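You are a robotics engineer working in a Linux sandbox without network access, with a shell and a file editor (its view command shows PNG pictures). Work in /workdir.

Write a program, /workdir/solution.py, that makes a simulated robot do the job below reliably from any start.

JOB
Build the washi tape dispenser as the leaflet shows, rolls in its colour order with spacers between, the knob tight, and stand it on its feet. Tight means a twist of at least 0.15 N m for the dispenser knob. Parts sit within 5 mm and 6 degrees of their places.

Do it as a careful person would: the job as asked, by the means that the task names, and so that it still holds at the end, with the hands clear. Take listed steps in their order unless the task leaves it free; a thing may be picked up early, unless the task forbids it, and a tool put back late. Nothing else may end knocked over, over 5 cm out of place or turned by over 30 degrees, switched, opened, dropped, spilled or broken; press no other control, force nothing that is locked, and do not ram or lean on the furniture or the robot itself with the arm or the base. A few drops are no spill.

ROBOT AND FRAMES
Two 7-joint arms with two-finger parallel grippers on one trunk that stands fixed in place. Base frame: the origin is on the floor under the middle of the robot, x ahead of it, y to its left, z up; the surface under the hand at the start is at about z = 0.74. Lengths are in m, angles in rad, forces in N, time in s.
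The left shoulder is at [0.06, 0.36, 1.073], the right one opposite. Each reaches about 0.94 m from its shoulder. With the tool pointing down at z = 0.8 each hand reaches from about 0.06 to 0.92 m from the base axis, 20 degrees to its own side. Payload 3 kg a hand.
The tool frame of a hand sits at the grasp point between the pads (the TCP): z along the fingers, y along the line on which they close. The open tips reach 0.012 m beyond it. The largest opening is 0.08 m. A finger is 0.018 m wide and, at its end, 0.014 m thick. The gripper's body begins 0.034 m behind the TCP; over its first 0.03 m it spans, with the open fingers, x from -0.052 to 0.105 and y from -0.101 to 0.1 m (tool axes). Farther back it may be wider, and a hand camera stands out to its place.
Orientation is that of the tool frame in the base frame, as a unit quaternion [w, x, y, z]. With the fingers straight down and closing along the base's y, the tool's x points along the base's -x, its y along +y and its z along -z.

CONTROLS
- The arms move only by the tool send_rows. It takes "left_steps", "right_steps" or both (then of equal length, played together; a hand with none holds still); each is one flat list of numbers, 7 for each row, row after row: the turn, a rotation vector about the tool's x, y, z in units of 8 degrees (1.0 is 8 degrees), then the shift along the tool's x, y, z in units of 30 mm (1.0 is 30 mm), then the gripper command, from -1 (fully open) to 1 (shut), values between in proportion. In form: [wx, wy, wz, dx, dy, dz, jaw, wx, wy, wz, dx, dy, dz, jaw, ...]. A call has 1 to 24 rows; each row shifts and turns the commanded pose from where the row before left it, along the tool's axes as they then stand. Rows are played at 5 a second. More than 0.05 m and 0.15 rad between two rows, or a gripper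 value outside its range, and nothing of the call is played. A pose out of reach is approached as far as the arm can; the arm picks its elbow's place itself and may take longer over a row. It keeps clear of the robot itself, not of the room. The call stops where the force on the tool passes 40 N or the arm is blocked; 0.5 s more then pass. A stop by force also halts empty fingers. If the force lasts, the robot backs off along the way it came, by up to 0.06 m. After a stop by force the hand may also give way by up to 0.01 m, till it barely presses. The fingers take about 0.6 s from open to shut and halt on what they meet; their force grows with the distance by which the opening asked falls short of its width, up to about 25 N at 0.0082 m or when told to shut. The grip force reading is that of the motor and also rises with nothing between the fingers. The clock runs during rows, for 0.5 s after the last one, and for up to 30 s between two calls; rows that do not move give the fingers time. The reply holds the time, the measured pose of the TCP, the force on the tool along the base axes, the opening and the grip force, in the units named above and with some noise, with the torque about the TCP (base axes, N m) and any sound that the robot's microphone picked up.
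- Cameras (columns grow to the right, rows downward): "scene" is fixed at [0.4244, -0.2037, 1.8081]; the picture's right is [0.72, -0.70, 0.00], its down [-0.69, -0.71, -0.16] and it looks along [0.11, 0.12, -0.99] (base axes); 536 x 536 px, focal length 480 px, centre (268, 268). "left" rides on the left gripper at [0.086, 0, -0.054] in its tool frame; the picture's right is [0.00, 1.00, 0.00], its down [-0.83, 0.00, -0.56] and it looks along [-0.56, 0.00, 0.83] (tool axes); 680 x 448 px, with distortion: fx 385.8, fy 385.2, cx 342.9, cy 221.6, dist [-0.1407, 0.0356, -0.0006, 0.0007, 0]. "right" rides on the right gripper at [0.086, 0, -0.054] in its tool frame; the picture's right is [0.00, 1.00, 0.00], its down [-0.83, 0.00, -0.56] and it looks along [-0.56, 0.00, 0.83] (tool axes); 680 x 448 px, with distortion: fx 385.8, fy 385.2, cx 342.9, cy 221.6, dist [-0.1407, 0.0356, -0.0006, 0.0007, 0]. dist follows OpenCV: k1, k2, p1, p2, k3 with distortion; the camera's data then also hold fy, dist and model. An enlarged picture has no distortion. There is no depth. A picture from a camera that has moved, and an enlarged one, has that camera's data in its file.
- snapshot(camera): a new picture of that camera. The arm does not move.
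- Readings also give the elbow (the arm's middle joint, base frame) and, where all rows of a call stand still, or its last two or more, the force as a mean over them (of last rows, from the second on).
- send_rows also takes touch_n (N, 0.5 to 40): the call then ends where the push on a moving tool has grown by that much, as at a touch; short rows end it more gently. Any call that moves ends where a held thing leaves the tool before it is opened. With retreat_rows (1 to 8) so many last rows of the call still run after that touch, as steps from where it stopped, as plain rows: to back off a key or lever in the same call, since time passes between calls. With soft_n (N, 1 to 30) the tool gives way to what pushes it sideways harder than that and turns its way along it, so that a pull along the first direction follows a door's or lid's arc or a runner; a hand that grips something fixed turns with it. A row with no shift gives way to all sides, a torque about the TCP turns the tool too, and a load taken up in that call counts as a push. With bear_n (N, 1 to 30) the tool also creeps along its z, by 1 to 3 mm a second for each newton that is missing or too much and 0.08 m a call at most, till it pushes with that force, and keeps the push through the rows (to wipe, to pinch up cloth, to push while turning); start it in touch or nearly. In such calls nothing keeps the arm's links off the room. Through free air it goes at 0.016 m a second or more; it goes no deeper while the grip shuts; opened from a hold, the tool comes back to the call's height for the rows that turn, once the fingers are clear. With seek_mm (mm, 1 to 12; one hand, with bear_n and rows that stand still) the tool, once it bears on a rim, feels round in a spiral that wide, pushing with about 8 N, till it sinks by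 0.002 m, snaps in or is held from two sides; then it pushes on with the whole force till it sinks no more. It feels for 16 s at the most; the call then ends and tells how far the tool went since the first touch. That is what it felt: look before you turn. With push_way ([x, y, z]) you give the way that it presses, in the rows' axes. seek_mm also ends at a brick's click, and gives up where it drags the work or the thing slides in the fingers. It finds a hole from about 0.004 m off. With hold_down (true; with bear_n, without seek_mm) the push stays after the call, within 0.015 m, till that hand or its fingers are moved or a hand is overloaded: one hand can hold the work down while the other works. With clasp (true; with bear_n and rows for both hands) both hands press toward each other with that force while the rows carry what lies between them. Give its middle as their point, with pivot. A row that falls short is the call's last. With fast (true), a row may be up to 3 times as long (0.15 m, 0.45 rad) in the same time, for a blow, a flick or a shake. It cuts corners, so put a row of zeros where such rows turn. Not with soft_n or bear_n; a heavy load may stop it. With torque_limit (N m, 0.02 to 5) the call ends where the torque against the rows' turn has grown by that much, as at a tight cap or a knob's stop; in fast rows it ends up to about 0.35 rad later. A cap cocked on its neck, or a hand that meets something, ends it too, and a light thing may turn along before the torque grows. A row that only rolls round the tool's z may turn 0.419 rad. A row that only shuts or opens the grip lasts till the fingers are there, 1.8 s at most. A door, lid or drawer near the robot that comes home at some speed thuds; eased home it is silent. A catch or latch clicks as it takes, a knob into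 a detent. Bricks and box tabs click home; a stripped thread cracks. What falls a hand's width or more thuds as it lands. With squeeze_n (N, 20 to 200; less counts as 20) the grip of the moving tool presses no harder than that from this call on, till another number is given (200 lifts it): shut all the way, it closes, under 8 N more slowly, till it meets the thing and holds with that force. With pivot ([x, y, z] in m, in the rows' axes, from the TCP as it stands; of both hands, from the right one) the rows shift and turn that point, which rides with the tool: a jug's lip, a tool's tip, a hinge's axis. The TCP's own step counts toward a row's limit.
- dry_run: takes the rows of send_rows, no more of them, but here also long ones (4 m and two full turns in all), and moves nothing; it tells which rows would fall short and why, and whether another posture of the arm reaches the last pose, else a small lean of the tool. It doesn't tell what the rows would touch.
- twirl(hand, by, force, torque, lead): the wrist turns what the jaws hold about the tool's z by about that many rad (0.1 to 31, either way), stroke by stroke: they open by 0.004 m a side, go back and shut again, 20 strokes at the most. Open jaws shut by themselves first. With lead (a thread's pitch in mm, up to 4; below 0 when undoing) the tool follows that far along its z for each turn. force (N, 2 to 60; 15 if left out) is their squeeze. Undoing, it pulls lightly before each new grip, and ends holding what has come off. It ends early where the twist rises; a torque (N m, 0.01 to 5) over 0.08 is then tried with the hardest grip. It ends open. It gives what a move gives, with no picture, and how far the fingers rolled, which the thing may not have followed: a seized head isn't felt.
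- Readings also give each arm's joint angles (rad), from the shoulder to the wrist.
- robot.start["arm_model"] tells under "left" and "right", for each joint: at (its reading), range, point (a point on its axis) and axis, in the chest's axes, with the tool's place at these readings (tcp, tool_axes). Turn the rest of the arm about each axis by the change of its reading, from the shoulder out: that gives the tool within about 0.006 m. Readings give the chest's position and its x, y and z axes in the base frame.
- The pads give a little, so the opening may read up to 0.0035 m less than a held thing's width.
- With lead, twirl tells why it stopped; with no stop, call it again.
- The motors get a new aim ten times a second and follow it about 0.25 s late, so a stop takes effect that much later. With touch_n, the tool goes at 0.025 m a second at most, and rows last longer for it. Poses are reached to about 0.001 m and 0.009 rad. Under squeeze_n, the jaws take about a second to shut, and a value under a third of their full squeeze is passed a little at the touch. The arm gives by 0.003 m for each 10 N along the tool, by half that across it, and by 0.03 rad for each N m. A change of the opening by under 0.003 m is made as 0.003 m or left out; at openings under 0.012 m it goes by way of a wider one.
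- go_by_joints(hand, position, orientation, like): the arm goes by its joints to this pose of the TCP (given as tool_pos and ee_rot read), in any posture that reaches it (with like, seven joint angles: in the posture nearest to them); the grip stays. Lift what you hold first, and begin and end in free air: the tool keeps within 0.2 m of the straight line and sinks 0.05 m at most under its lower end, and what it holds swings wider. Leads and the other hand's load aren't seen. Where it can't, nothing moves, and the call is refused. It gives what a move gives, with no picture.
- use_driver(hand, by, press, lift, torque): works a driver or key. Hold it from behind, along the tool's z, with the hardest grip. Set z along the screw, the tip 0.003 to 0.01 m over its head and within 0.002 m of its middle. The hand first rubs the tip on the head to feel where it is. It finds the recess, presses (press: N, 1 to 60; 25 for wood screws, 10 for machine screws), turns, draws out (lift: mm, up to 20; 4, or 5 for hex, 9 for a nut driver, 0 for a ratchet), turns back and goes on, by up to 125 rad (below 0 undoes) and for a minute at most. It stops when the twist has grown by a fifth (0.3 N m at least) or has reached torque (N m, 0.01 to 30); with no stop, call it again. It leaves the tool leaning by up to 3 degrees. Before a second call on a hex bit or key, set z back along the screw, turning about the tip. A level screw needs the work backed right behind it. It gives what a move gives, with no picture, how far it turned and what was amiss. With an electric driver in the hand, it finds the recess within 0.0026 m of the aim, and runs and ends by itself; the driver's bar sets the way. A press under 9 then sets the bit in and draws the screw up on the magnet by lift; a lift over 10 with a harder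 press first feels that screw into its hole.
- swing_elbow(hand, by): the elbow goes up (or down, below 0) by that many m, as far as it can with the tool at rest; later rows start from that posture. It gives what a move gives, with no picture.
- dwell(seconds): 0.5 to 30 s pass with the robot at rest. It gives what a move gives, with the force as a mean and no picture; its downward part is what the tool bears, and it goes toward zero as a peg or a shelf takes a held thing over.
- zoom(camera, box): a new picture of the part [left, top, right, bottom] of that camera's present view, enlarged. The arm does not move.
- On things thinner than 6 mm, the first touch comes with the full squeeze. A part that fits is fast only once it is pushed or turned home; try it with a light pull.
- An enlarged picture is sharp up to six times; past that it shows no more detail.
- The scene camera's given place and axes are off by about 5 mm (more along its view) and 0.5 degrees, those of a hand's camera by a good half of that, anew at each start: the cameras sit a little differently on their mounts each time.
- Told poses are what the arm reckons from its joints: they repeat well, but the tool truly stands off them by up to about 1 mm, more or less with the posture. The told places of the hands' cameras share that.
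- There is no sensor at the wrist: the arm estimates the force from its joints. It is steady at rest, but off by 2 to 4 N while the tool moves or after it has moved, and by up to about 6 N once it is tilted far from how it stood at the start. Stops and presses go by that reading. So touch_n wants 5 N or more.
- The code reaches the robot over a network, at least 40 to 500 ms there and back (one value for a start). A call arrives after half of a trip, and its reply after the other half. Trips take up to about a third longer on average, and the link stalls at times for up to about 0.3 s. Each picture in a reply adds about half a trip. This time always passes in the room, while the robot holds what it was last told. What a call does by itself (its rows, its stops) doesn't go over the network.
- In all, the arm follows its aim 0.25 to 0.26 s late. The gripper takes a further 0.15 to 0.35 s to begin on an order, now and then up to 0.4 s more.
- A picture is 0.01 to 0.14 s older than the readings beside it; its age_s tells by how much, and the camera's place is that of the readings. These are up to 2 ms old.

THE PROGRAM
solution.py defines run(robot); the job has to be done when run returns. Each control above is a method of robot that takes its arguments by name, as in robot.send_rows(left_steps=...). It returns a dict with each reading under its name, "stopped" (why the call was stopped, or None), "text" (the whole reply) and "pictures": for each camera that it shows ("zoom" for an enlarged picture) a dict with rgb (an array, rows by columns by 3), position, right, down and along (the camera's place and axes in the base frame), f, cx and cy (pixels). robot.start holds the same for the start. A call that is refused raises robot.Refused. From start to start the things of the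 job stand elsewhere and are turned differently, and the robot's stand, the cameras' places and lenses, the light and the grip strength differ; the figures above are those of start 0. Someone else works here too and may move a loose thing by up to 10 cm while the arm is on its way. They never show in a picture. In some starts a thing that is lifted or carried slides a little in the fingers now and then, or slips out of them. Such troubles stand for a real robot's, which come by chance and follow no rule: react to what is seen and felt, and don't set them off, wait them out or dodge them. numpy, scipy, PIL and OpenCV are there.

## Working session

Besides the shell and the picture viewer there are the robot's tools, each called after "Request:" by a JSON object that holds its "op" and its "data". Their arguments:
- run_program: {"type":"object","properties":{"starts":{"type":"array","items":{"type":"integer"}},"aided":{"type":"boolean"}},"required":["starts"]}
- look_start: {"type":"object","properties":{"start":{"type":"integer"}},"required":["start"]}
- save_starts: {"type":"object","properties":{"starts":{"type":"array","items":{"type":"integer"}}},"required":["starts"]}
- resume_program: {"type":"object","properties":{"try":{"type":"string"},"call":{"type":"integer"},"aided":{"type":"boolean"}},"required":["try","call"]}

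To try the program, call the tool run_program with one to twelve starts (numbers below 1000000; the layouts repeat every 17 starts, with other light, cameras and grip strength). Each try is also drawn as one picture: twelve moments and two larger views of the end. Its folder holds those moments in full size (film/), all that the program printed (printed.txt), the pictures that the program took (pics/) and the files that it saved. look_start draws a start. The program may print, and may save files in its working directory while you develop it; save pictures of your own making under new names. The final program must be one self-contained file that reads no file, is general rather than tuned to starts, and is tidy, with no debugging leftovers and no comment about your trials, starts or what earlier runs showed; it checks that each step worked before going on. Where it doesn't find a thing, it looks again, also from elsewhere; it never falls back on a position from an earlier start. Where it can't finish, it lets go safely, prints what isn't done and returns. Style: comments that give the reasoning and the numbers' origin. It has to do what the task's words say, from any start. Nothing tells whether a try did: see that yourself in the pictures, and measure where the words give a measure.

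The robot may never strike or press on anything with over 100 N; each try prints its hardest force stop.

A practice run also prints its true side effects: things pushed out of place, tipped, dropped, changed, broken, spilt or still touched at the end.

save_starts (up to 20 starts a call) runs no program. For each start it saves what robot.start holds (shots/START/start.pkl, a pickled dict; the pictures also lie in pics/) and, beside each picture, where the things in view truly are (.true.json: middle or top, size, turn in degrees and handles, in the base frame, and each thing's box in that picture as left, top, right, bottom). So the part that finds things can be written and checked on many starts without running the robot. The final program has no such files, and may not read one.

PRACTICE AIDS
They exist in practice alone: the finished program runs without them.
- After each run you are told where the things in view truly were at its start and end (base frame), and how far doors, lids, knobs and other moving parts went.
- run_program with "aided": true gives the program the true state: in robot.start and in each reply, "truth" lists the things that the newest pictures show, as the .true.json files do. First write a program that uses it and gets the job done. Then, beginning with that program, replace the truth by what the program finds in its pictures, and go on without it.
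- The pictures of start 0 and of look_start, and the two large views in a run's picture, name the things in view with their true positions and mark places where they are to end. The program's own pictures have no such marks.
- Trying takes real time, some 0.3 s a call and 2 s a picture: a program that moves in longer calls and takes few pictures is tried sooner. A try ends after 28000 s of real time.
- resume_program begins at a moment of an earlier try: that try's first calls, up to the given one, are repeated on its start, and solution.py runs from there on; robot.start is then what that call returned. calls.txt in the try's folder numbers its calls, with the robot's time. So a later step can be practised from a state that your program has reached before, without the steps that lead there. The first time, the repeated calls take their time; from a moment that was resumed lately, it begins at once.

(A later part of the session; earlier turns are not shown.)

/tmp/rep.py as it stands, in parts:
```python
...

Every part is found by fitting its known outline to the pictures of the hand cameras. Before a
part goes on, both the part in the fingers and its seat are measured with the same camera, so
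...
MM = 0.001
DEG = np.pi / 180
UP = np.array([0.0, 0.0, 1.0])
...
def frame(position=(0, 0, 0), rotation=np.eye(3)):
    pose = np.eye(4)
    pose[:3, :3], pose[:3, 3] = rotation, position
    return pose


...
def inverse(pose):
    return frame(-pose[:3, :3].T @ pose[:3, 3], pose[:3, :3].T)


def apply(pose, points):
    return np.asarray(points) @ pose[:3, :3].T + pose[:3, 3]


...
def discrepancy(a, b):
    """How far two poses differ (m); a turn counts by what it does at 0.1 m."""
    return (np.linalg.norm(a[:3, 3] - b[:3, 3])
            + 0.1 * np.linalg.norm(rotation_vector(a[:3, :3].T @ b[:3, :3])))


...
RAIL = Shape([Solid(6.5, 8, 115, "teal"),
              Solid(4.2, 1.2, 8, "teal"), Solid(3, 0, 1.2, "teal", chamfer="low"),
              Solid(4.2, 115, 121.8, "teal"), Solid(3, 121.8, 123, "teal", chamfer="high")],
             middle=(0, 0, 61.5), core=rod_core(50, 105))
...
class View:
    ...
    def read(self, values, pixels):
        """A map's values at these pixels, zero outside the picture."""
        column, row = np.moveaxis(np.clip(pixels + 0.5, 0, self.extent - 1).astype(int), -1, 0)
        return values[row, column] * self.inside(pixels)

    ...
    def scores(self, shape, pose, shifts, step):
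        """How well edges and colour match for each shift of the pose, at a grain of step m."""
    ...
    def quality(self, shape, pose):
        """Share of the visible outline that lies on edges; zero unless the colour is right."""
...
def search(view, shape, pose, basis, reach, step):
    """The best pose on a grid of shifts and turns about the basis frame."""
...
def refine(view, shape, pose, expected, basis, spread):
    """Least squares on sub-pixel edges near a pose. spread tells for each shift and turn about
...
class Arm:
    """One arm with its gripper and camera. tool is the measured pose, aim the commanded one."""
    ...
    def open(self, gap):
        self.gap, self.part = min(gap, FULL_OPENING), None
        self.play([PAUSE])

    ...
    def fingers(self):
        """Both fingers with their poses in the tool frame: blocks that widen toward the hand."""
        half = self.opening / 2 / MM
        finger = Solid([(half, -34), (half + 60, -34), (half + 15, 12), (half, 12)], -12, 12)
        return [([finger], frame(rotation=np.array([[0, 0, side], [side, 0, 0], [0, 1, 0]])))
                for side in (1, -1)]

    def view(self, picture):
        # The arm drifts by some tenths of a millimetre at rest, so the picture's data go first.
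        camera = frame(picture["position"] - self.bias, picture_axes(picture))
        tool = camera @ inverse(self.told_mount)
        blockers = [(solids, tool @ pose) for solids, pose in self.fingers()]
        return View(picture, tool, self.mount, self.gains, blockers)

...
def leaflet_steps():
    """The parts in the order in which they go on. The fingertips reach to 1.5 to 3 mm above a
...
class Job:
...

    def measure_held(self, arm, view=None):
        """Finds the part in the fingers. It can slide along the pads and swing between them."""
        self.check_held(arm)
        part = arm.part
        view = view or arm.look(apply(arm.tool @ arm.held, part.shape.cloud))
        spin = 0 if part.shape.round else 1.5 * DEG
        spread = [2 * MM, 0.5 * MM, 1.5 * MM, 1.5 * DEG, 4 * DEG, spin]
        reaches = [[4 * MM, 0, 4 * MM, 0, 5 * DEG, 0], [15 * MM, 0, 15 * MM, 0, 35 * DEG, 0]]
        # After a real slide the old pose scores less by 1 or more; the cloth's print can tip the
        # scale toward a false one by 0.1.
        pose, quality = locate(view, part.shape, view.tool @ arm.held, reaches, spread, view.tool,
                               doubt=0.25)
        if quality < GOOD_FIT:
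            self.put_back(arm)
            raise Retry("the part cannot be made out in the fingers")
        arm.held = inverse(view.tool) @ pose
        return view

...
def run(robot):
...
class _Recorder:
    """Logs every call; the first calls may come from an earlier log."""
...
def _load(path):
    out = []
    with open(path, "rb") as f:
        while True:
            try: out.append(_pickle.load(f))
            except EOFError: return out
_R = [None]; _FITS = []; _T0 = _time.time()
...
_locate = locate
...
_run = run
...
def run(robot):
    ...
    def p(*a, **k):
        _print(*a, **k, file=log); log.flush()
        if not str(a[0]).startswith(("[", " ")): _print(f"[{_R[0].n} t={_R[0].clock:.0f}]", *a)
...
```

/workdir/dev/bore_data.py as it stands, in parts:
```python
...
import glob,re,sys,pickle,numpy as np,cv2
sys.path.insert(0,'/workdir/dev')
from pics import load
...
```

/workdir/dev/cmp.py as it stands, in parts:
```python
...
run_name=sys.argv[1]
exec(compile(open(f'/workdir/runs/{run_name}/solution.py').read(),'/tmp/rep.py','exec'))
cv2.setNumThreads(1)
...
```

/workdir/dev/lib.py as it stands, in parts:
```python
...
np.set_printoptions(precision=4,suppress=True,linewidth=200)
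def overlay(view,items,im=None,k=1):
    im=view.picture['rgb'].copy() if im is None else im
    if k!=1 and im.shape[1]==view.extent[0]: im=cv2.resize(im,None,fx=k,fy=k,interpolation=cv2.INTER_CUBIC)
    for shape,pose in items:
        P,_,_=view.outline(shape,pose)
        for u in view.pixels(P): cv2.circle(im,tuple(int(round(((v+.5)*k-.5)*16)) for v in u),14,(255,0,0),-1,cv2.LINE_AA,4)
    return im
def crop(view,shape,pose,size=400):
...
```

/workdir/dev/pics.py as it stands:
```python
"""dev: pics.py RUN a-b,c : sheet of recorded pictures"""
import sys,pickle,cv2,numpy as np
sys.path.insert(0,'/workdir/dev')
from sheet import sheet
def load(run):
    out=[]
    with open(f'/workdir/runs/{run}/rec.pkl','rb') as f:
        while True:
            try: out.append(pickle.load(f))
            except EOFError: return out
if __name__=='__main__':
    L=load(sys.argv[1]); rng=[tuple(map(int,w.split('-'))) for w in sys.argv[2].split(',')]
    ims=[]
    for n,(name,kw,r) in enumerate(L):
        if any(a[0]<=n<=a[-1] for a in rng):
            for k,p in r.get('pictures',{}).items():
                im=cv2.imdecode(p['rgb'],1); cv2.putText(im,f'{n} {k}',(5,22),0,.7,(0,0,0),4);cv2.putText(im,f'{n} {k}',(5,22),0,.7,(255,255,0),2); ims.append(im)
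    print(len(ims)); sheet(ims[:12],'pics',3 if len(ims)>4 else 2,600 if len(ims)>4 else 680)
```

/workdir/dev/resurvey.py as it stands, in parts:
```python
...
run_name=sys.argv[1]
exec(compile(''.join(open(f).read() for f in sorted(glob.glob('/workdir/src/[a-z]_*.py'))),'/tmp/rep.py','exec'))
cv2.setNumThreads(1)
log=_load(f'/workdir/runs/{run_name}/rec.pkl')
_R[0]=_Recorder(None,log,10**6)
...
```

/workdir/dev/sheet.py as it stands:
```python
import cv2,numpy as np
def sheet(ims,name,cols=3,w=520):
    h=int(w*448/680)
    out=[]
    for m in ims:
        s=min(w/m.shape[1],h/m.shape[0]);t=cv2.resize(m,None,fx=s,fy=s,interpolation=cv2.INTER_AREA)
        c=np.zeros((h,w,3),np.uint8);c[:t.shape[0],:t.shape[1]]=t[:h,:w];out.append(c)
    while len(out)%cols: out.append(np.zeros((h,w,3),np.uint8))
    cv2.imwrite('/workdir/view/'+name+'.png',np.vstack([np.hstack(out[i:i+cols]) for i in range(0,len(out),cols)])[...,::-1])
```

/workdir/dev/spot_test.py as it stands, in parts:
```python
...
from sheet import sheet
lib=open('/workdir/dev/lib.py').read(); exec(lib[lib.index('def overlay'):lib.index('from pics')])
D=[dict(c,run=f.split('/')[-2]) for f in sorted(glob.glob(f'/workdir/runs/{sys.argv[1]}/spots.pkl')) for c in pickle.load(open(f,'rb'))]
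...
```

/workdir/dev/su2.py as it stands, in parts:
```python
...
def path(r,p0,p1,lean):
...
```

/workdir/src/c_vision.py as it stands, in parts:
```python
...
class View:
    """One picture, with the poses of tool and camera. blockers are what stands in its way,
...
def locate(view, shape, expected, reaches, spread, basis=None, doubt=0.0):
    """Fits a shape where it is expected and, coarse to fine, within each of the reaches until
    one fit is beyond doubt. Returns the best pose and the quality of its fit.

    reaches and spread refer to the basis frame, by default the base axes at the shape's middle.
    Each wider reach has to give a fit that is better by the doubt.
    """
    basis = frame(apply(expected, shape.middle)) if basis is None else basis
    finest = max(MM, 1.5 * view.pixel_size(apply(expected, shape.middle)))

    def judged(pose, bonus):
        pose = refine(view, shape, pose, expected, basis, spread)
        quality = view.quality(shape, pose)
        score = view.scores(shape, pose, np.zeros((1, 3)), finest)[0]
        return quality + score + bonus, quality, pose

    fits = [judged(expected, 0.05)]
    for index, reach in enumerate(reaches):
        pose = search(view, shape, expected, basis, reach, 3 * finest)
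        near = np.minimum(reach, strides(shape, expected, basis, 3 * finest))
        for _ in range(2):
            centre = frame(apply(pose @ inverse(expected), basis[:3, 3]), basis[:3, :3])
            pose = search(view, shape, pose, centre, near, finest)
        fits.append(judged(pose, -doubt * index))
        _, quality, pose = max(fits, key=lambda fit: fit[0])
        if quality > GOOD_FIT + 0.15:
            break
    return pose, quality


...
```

View /workdir/view/rep.png

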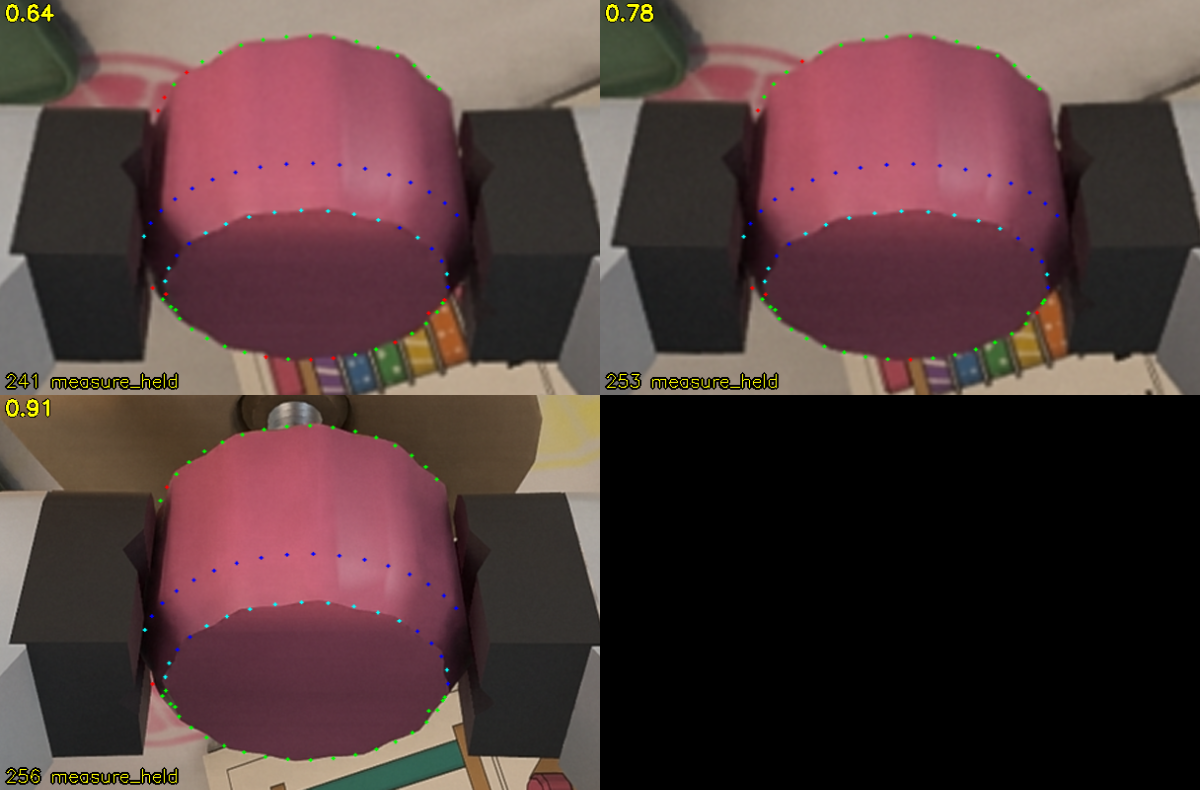

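View /workdir/view/rep2.png

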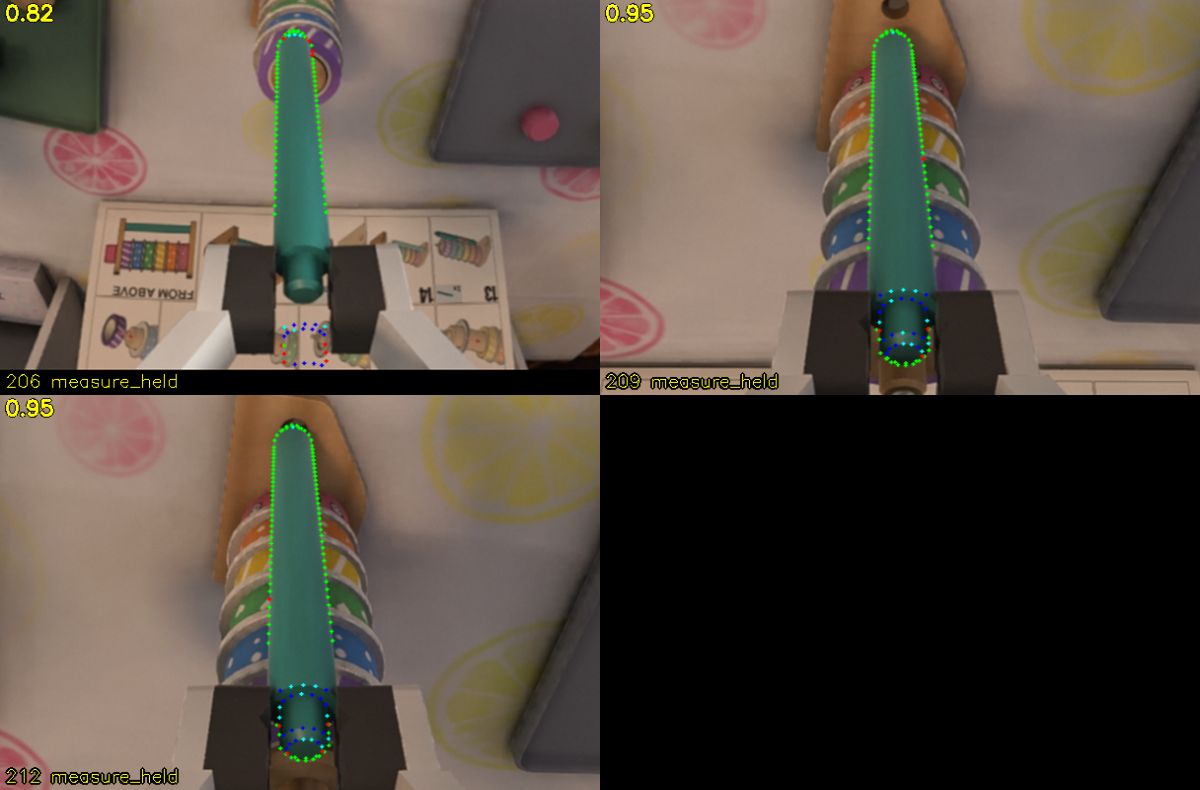

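View /workdir/view/pics.png

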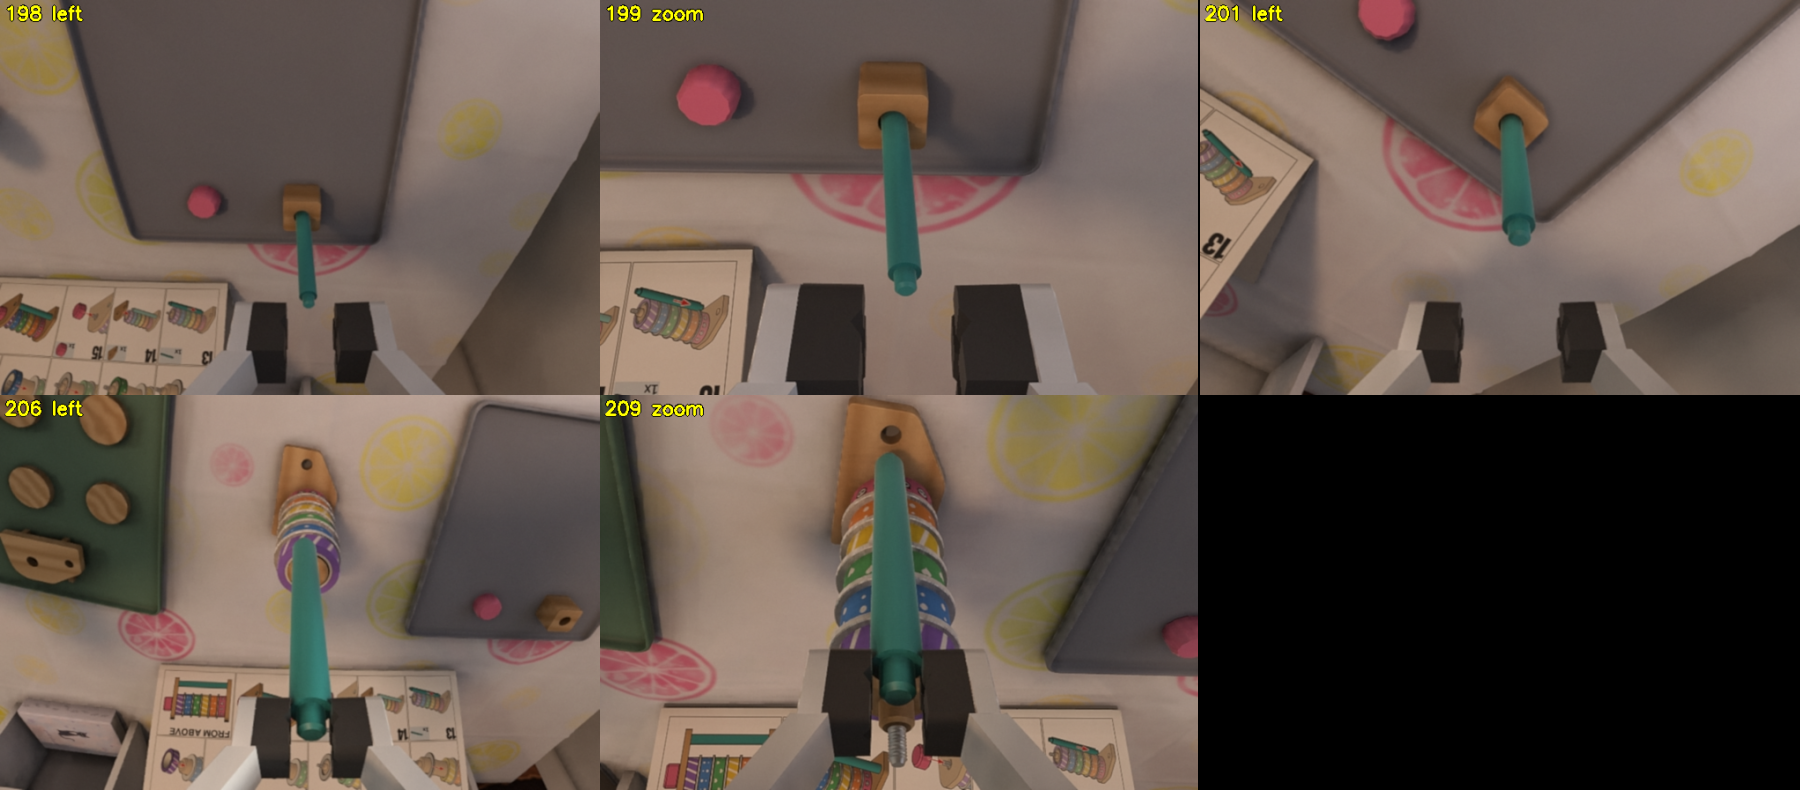

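```bash
cd /workdir
cat > dev/hand_data.py <<'E'
"""dev: hand_data.py RUN : replays a run and saves its in-hand measures"""
import sys,io,contextlib,pickle
run_name=sys.argv[1]
exec(compile(open(f'/workdir/runs/{run_name}/solution.py').read(),'/tmp/rep.py','exec'))
cv2.setNumThreads(1)
log=_load(f'/workdir/runs/{run_name}/rec.pkl')
_R[0]=_Recorder(None,log,10**6)
OUT=[]
def locate(view,shape,pose,*a,**k):
    fit,q=_locate(view,shape,pose,*a,**k)
    c=sys._getframe(1)
    if c.f_code.co_name=='measure_held':
        arm=c.f_locals['arm']
        OUT.append(dict(n=_R[0].n,part=arm.part.name,pic=list(log[_R[0].n][2]['pictures'].values())[0],tool=view.tool,mount=arm.mount,gains=arm.gains,opening=arm.opening,expected=pose,fit=fit,q=q))
    return fit,q
try:
    with contextlib.redirect_stdout(io.StringIO()): _run(_R[0])
except (SystemExit,Exception) as e: print(run_name,repr(e))
pickle.dump(OUT,open(f'/tmp/hand/{run_name}.pkl','wb')); print(run_name,len(OUT),_R[0].n,len(log))
E
mkdir -p /tmp/hand; export OMP_NUM_THREADS=1 OPENBLAS_NUM_THREADS=1; grep -n -A6 "^def discrepancy" src/a_geometry.py
ls runs | grep -E '^0(23|26|31|37)_start[0-9]+$' | sort -r | xargs -P 2 -n 1 python dev/hand_data.py > /tmp/hand.log 2>&1; wc -l /tmp/hand.log
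```

```text
108:def discrepancy(a, b):
109-    """How far two poses differ (m); a turn counts by what it does at 0.1 m."""
110-    return (np.linalg.norm(a[:3, 3] - b[:3, 3])
111-            + 0.1 * np.linalg.norm(rotation_vector(a[:3, :3].T @ b[:3, :3])))
112-
113-
114-def tilt_of(pose):
Still running in the background as job /tmp/bash_jobs.1000/d362c4e11c75 (pid 14291).
```

```bash
cd /workdir; cat > dev/hand.py <<'E'
"""dev: hand.py SRCDIR HALF [slide x,y,z mm] : repeats the recorded in-hand measures"""
import sys,glob,pickle,types,time
exec(''.join(open(f).read() for f in sorted(glob.glob(sys.argv[1]+'/[a-y]_*.py')))); cv2.setNumThreads(1)
np.set_printoptions(precision=1,suppress=True,sign=' ',floatmode='fixed')
slide=np.array([float(x) for x in sys.argv[3].split(',')])*MM if len(sys.argv)>3 else np.zeros(3)
only=sys.argv[4].split(',') if len(sys.argv)>4 else None
parts={p.name:p for p in leaflet_steps()}; T={}; R=[]
for f in sorted(glob.glob('/tmp/hand/*.pkl'))[int(sys.argv[2])::2]:
    for it in pickle.load(open(f,'rb')):
        if only and not any(o in it['part'] for o in only): continue
        shape=parts[it['part']].shape; tool=it['tool']
        blockers=[(s,tool@p) for s,p in Arm.fingers(types.SimpleNamespace(opening=it['opening']))]
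        view=View(dict(it['pic'],rgb=cv2.imdecode(it['pic']['rgb'],1)),tool,it['mount'],it['gains'],blockers)
        spin=0 if shape.round else 1.5*DEG
        spread=[2*MM,.5*MM,1.5*MM,1.5*DEG,4*DEG,spin]; reaches=[[4*MM,0,4*MM,0,5*DEG,0],[15*MM,0,15*MM,0,35*DEG,0]]
        expected=frame(-tool[:3,:3]@slide)@it['expected']
        t=time.process_time(); pose,q=locate(view,shape,expected,reaches,spread,tool,doubt=.25); T.setdefault(it['part'].split()[-1] if 'roll' not in it['part'] and 'spacer' not in it['part'] else 'ring',[]).append(time.process_time()-t)
        d=discrepancy(pose,it['fit']); R.append(d)
        if d>2.5*MM or q<.68: print(f[-7:-4],it['n'],it['part'],f'q {q:.2f} was {it["q"]:.2f} differs {d/MM:.1f} from expected {discrepancy(pose,expected)/MM:.1f}',(tool[:3,:3].T@(apply(pose,shape.middle)-apply(it['fit'],shape.middle)))/MM,flush=True)
print(len(R),'fits',{k:round(np.mean(v),2) for k,v in T.items()})
E
rm -rf /tmp/v3; cp -r src /tmp/v3; sed -i 's/if quality > GOOD_FIT + 0.15:/if quality > GOOD_FIT + 0.15 + doubt:/' /tmp/v3/c_vision.py; diff src/c_vision.py /tmp/v3/c_vision.py; wc -l /tmp/hand.log
```

```text
245c245
<         if quality > GOOD_FIT + 0.15:
---
>         if quality > GOOD_FIT + 0.15 + doubt:
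48 /tmp/hand.log
```

```bash
cd /workdir; export OMP_NUM_THREADS=1 OPENBLAS_NUM_THREADS=1; awk '$3+1!=$4' /tmp/hand.log | head
(timeout 560 python dev/hand.py /tmp/v3 0 > /tmp/ha 2>&1 & timeout 560 python dev/hand.py /tmp/v3 1 > /tmp/hb 2>&1; wait); cat /tmp/ha /tmp/hb
```

```text
137 98 spacer 2 q 0.46 was 0.59 differs 16.2 from expected 18.4 [-1.1  0.7 -0.8]
273 248 knob q 0.67 was 0.67 differs 0.0 from expected 0.7 [ 0.0  0.0  0.0]
434 fits {'ring': np.float64(0.22), 'rail': np.float64(0.34), 'side': np.float64(0.23), 'knob': np.float64(0.2)}
114 70 spacer 1 q 0.94 was 0.73 differs 9.5 from expected 7.0 [ 1.9  0.0 -3.3]
114 92 spacer 1 q 0.92 was 0.63 differs 9.3 from expected 7.2 [ 1.1 -0.1 -2.4]
120 241 knob q 0.67 was 0.67 differs 0.0 from expected 1.1 [ 0.0  0.0  0.0]
148 70 spacer 1 q 0.85 was 0.68 differs 9.8 from expected 1.1 [ 2.2  0.0 -3.3]
148 76 spacer 1 q 0.89 was 0.25 differs 78.2 from expected 62.4 [ 3.8 -0.2 -0.9]
148 115 spacer 2 q 0.88 was 0.70 differs 9.9 from expected 1.1 [ 2.1  0.0 -3.3]
239 241 knob q 0.64 was 0.64 differs 0.0 from expected 1.3 [ 0.0  0.0  0.0]
438 fits {'ring': np.float64(0.21), 'rail': np.float64(0.33), 'side': np.float64(0.23), 'knob': np.float64(0.2)}
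```

```bash
cd /workdir; export OMP_NUM_THREADS=1 OPENBLAS_NUM_THREADS=1
for sl in 0,0,6 0,0,10 0,0,15 0,0,19; do for v in src /tmp/v3; do echo "$v $sl"; done; done | xargs -P 2 -L 1 sh -c 'python dev/hand.py $0 1 $1 rail > /tmp/r_$(basename $0)_$1 2>&1'; for f in /tmp/r_*; do echo "== $f ($(wc -l < $f))"; tail -n 4 $f; done
```

```text
== /tmp/r_src_0,0,10 (48)
278 204 rail q 0.88 was 0.86 differs 5.1 from expected 7.1 [ 0.8  0.0 -3.4]
287 193 rail q 0.83 was 0.93 differs 13.9 from expected 11.5 [-0.2  0.0 -6.7]
287 196 rail q 0.83 was 0.90 differs 22.5 from expected 15.7 [ -0.5   0.0 -10.7]
72 fits {'rail': np.float64(0.17)}
== /tmp/r_src_0,0,15 (68)
287 193 rail q 0.81 was 0.93 differs 10.6 from expected 15.8 [-0.2  0.0 -5.2]
287 196 rail q 0.83 was 0.90 differs 22.4 from expected 16.6 [ -0.3   0.0 -10.8]
287 199 rail q 0.88 was 0.91 differs 28.1 from expected 20.1 [ -1.1   0.1 -12.8]
72 fits {'rail': np.float64(0.15)}
== /tmp/r_src_0,0,19 (71)
287 193 rail q 0.89 was 0.93 differs 18.7 from expected 20.9 [-0.8  0.1 -8.5]
287 196 rail q 0.83 was 0.90 differs 22.6 from expected 19.9 [ -0.6   0.0 -10.6]
287 199 rail q 0.88 was 0.91 differs 29.8 from expected 22.9 [ -1.5   0.1 -13.3]
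72 fits {'rail': np.float64(0.15)}
== /tmp/r_src_0,0,6 (8)
120 198 rail q 0.91 was 0.92 differs 8.9 from expected 5.7 [ 0.1 -0.0 -5.0]
122 205 rail q 0.92 was 0.88 differs 3.0 from expected 6.8 [-0.1  0.0 -1.3]
222 206 rail q 0.89 was 0.82 differs 9.9 from expected 14.7 [-0.4  0.1 -4.4]
72 fits {'rail': np.float64(0.14)}
== /tmp/r_v3_0,0,10 (35)
239 193 rail q 0.93 was 0.91 differs 15.0 from expected 14.5 [-1.1  0.0 -6.0]
271 214 rail q 0.86 was 0.86 differs 2.9 from expected 9.7 [-0.0  0.0 -1.4]
278 204 rail q 0.88 was 0.86 differs 5.1 from expected 7.1 [ 0.8  0.0 -3.4]
72 fits {'rail': np.float64(0.3)}
== /tmp/r_v3_0,0,15 (53)
278 207 rail q 0.95 was 0.90 differs 19.8 from expected 16.4 [-0.5 -0.0 -9.3]
287 193 rail q 0.81 was 0.93 differs 10.6 from expected 15.8 [-0.2  0.0 -5.2]
287 196 rail q 0.83 was 0.90 differs 22.4 from expected 16.6 [ -0.3   0.0 -10.8]
72 fits {'rail': np.float64(0.29)}
== /tmp/r_v3_0,0,19 (70)
287 193 rail q 0.89 was 0.93 differs 18.7 from expected 20.9 [-0.8  0.1 -8.5]
287 196 rail q 0.83 was 0.90 differs 22.6 from expected 19.9 [ -0.6   0.0 -10.6]
287 199 rail q 0.88 was 0.91 differs 29.8 from expected 22.9 [ -1.5   0.1 -13.3]
72 fits {'rail': np.float64(0.29)}
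== /tmp/r_v3_0,0,6 (7)
120 198 rail q 0.91 was 0.92 differs 8.9 from expected 5.7 [ 0.1 -0.0 -5.0]
122 205 rail q 0.92 was 0.88 differs 3.0 from expected 6.8 [-0.1  0.0 -1.3]
222 206 rail q 0.89 was 0.82 differs 9.9 from expected 14.7 [-0.4  0.1 -4.4]
72 fits {'rail': np.float64(0.31)}
```

```bash
cd /workdir; cat > dev/railfit.py <<'E'
import sys,glob,pickle,types,time
exec(''.join(open(f).read() for f in sorted(glob.glob(sys.argv[1]+'/[a-y]_*.py')))); cv2.setNumThreads(1)
sys.path.insert(0,'/workdir/dev'); from sheet import sheet
lib=open('/workdir/dev/lib.py').read(); exec(lib[lib.index('def overlay'):])
np.set_printoptions(precision=2,suppress=True,sign=' ',floatmode='fixed')
ims=[]
for run in('037_start287','037_start278','037_start222'):
  for it in pickle.load(open(f'/tmp/hand/{run}.pkl','rb')):
    if it['part']!='rail': continue
    shape=RAIL; tool=it['tool']
    blockers=[(s,tool@p) for s,p in Arm.fingers(types.SimpleNamespace(opening=it['opening']))]
    view=View(dict(it['pic'],rgb=cv2.imdecode(it['pic']['rgb'],1)),tool,it['mount'],it['gains'],blockers)
    spread=[2*MM,.5*MM,1.5*MM,1.5*DEG,4*DEG,0]; reaches=[[4*MM,0,4*MM,0,5*DEG,0],[15*MM,0,15*MM,0,35*DEG,0]]
    expected=frame(-tool[:3,2]*15*MM)@it['fit']
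    pose,q=locate(view,shape,expected,reaches,spread,tool,doubt=.25)
    coarse=search(view,shape,expected,tool,reaches[1],3*MM)
    def desc(p):
        h=inverse(tool)@p; return f"z {apply(h,UP*.108)[[0,2]]/MM} sw {np.degrees(h[0,2]):.1f} q {view.quality(shape,p):.2f} s1 {view.scores(shape,p,np.zeros((1,3)),MM)[0]:.2f} s3 {view.scores(shape,p,np.zeros((1,3)),3*MM)[0]:.2f}"
    print(run[-3:],it['n'],'\n   true  ',desc(it['fit']),'\n   got   ',desc(pose),'\n   coarse',desc(coarse),'\n   refined true',desc(refine(view,shape,it['fit'],expected,tool,spread)))
    if len(ims)<6: ims+=[crop(view,shape,it['fit']),crop(view,shape,pose)]
sheet(ims,'rep',3,600)
E
python dev/railfit.py /tmp/v3
```

```text
287 193 
   true   z [-1.12  0.89] sw -0.9 q 0.93 s1 1.49 s3 1.65 
   got    z [-4.34 -4.81] sw -4.3 q 0.84 s1 1.13 s3 1.33 
   coarse z [-18.95  -1.59] sw -12.5 q 0.77 s1 1.01 s3 1.43 
   refined true z [-1.25  0.98] sw -1.0 q 0.93 s1 1.51 s3 1.66
287 196 
   true   z [-0.99  0.78] sw -0.9 q 0.90 s1 1.63 s3 1.65 
   got    z [-5.88 -9.73] sw -6.5 q 0.83 s1 1.37 s3 1.48 
   coarse z [-15.28  -4.87] sw -10.1 q 0.74 s1 1.13 s3 1.49 
   refined true z [-0.87  0.70] sw -0.8 q 0.90 s1 1.63 s3 1.65
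287 199 
   true   z [-1.03  0.80] sw -0.9 q 0.91 s1 1.61 s3 1.67 
   got    z [-0.97  0.76] sw -0.9 q 0.91 s1 1.60 s3 1.66 
   coarse z [-1.03  0.80] sw -0.9 q 0.91 s1 1.61 s3 1.67 
   refined true z [-0.97  0.77] sw -0.9 q 0.91 s1 1.60 s3 1.66
278 201 
   true   z [-1.08  0.18] sw -0.3 q 0.93 s1 1.44 s3 1.56 
   got    z [-2.34 -1.43] sw -1.4 q 0.89 s1 1.33 s3 1.53 
   coarse z [-8.29 -2.69] sw -4.9 q 0.97 s1 1.31 s3 1.51 
   refined true z [-1.14  0.21] sw -0.3 q 0.93 s1 1.44 s3 1.57
278 204 
   true   z [-0.25 -0.31] sw 0.1 q 0.86 s1 1.51 s3 1.55 
   got    z [-2.23 -5.84] sw -2.5 q 0.85 s1 1.33 s3 1.43 
   coarse z [-0.25 -0.31] sw 0.1 q 0.86 s1 1.51 s3 1.55 
   refined true z [-0.05 -0.42] sw 0.2 q 0.86 s1 1.50 s3 1.55
278 207 
   true   z [-0.03 -0.45] sw 0.2 q 0.90 s1 1.48 s3 1.53 
   got    z [-1.26 -5.91] sw -1.9 q 0.87 s1 1.34 s3 1.45 
   coarse z [-3.65 -0.44] sw -2.2 q 0.81 s1 1.37 s3 1.42 
   refined true z [ 0.08 -0.50] sw 0.2 q 0.90 s1 1.48 s3 1.53
222 206 
   true   z [-3.92  2.54] sw -5.7 q 0.82 s1 1.13 s3 1.39 
   got    z [-8.57 -1.63] sw -9.5 q 0.81 s1 1.04 s3 1.44 
   coarse z [-3.92  2.54] sw -5.7 q 0.82 s1 1.13 s3 1.39 
   refined true z [-5.98  3.86] sw -6.6 q 0.88 s1 1.06 s3 1.39
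222 209 
   true   z [  2.41  15.56] sw 1.2 q 0.95 s1 1.42 s3 1.54 
   got    z [  2.48  15.50] sw 1.3 q 0.95 s1 1.42 s3 1.54 
   coarse z [  2.39  15.64] sw 3.2 q 0.73 s1 1.33 s3 1.56 
   refined true z [  2.50  15.49] sw 1.3 q 0.95 s1 1.42 s3 1.55
222 212 
   true   z [  2.34  15.64] sw 1.1 q 0.95 s1 1.43 s3 1.57 
   got    z [  2.45  15.56] sw 1.2 q 0.96 s1 1.42 s3 1.57 
   coarse z [  2.34  15.64] sw 1.1 q 0.95 s1 1.43 s3 1.57 
   refined true z [  2.42  15.58] sw 1.2 q 0.96 s1 1.42 s3 1.57
```

View /workdir/view/rep.png

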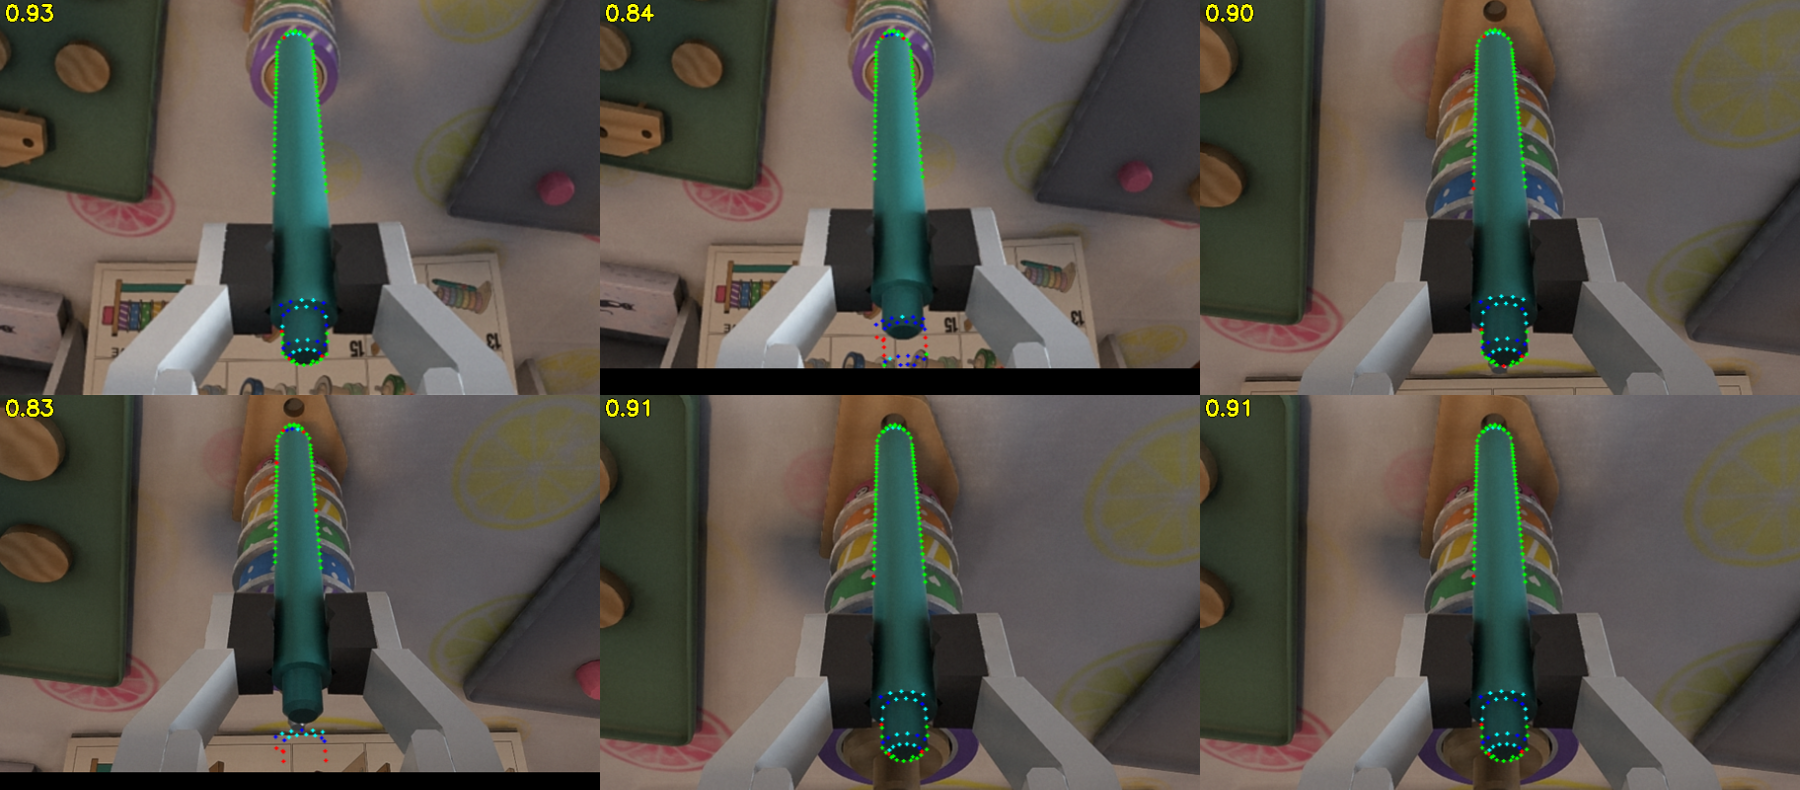

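```bash
cd /workdir; ls; cat mk.sh; wc -l src/*.py
```

```text
cal
dev
keep
mk.sh
mki.sh
pics
runs
shots
solution.py
src
start0
view
#!/bin/bash
# mk.sh final | mk.sh [try call]
cd /workdir
if [ "$1" = final ]; then cat src/[a-y]_*.py > solution.py
else cat src/[a-z]_*.py > solution.py; [ -n "$1" ] && echo "REPLAY = ('$1', $2)" >> solution.py; fi
python -c "import ast;ast.parse(open('solution.py').read())" && wc -l solution.py
   127 src/a_geometry.py
   206 src/b_shapes.py
   336 src/c_vision.py
   248 src/d_arm.py
   976 src/e_job.py
    93 src/z_dev.py
  1986 total
```

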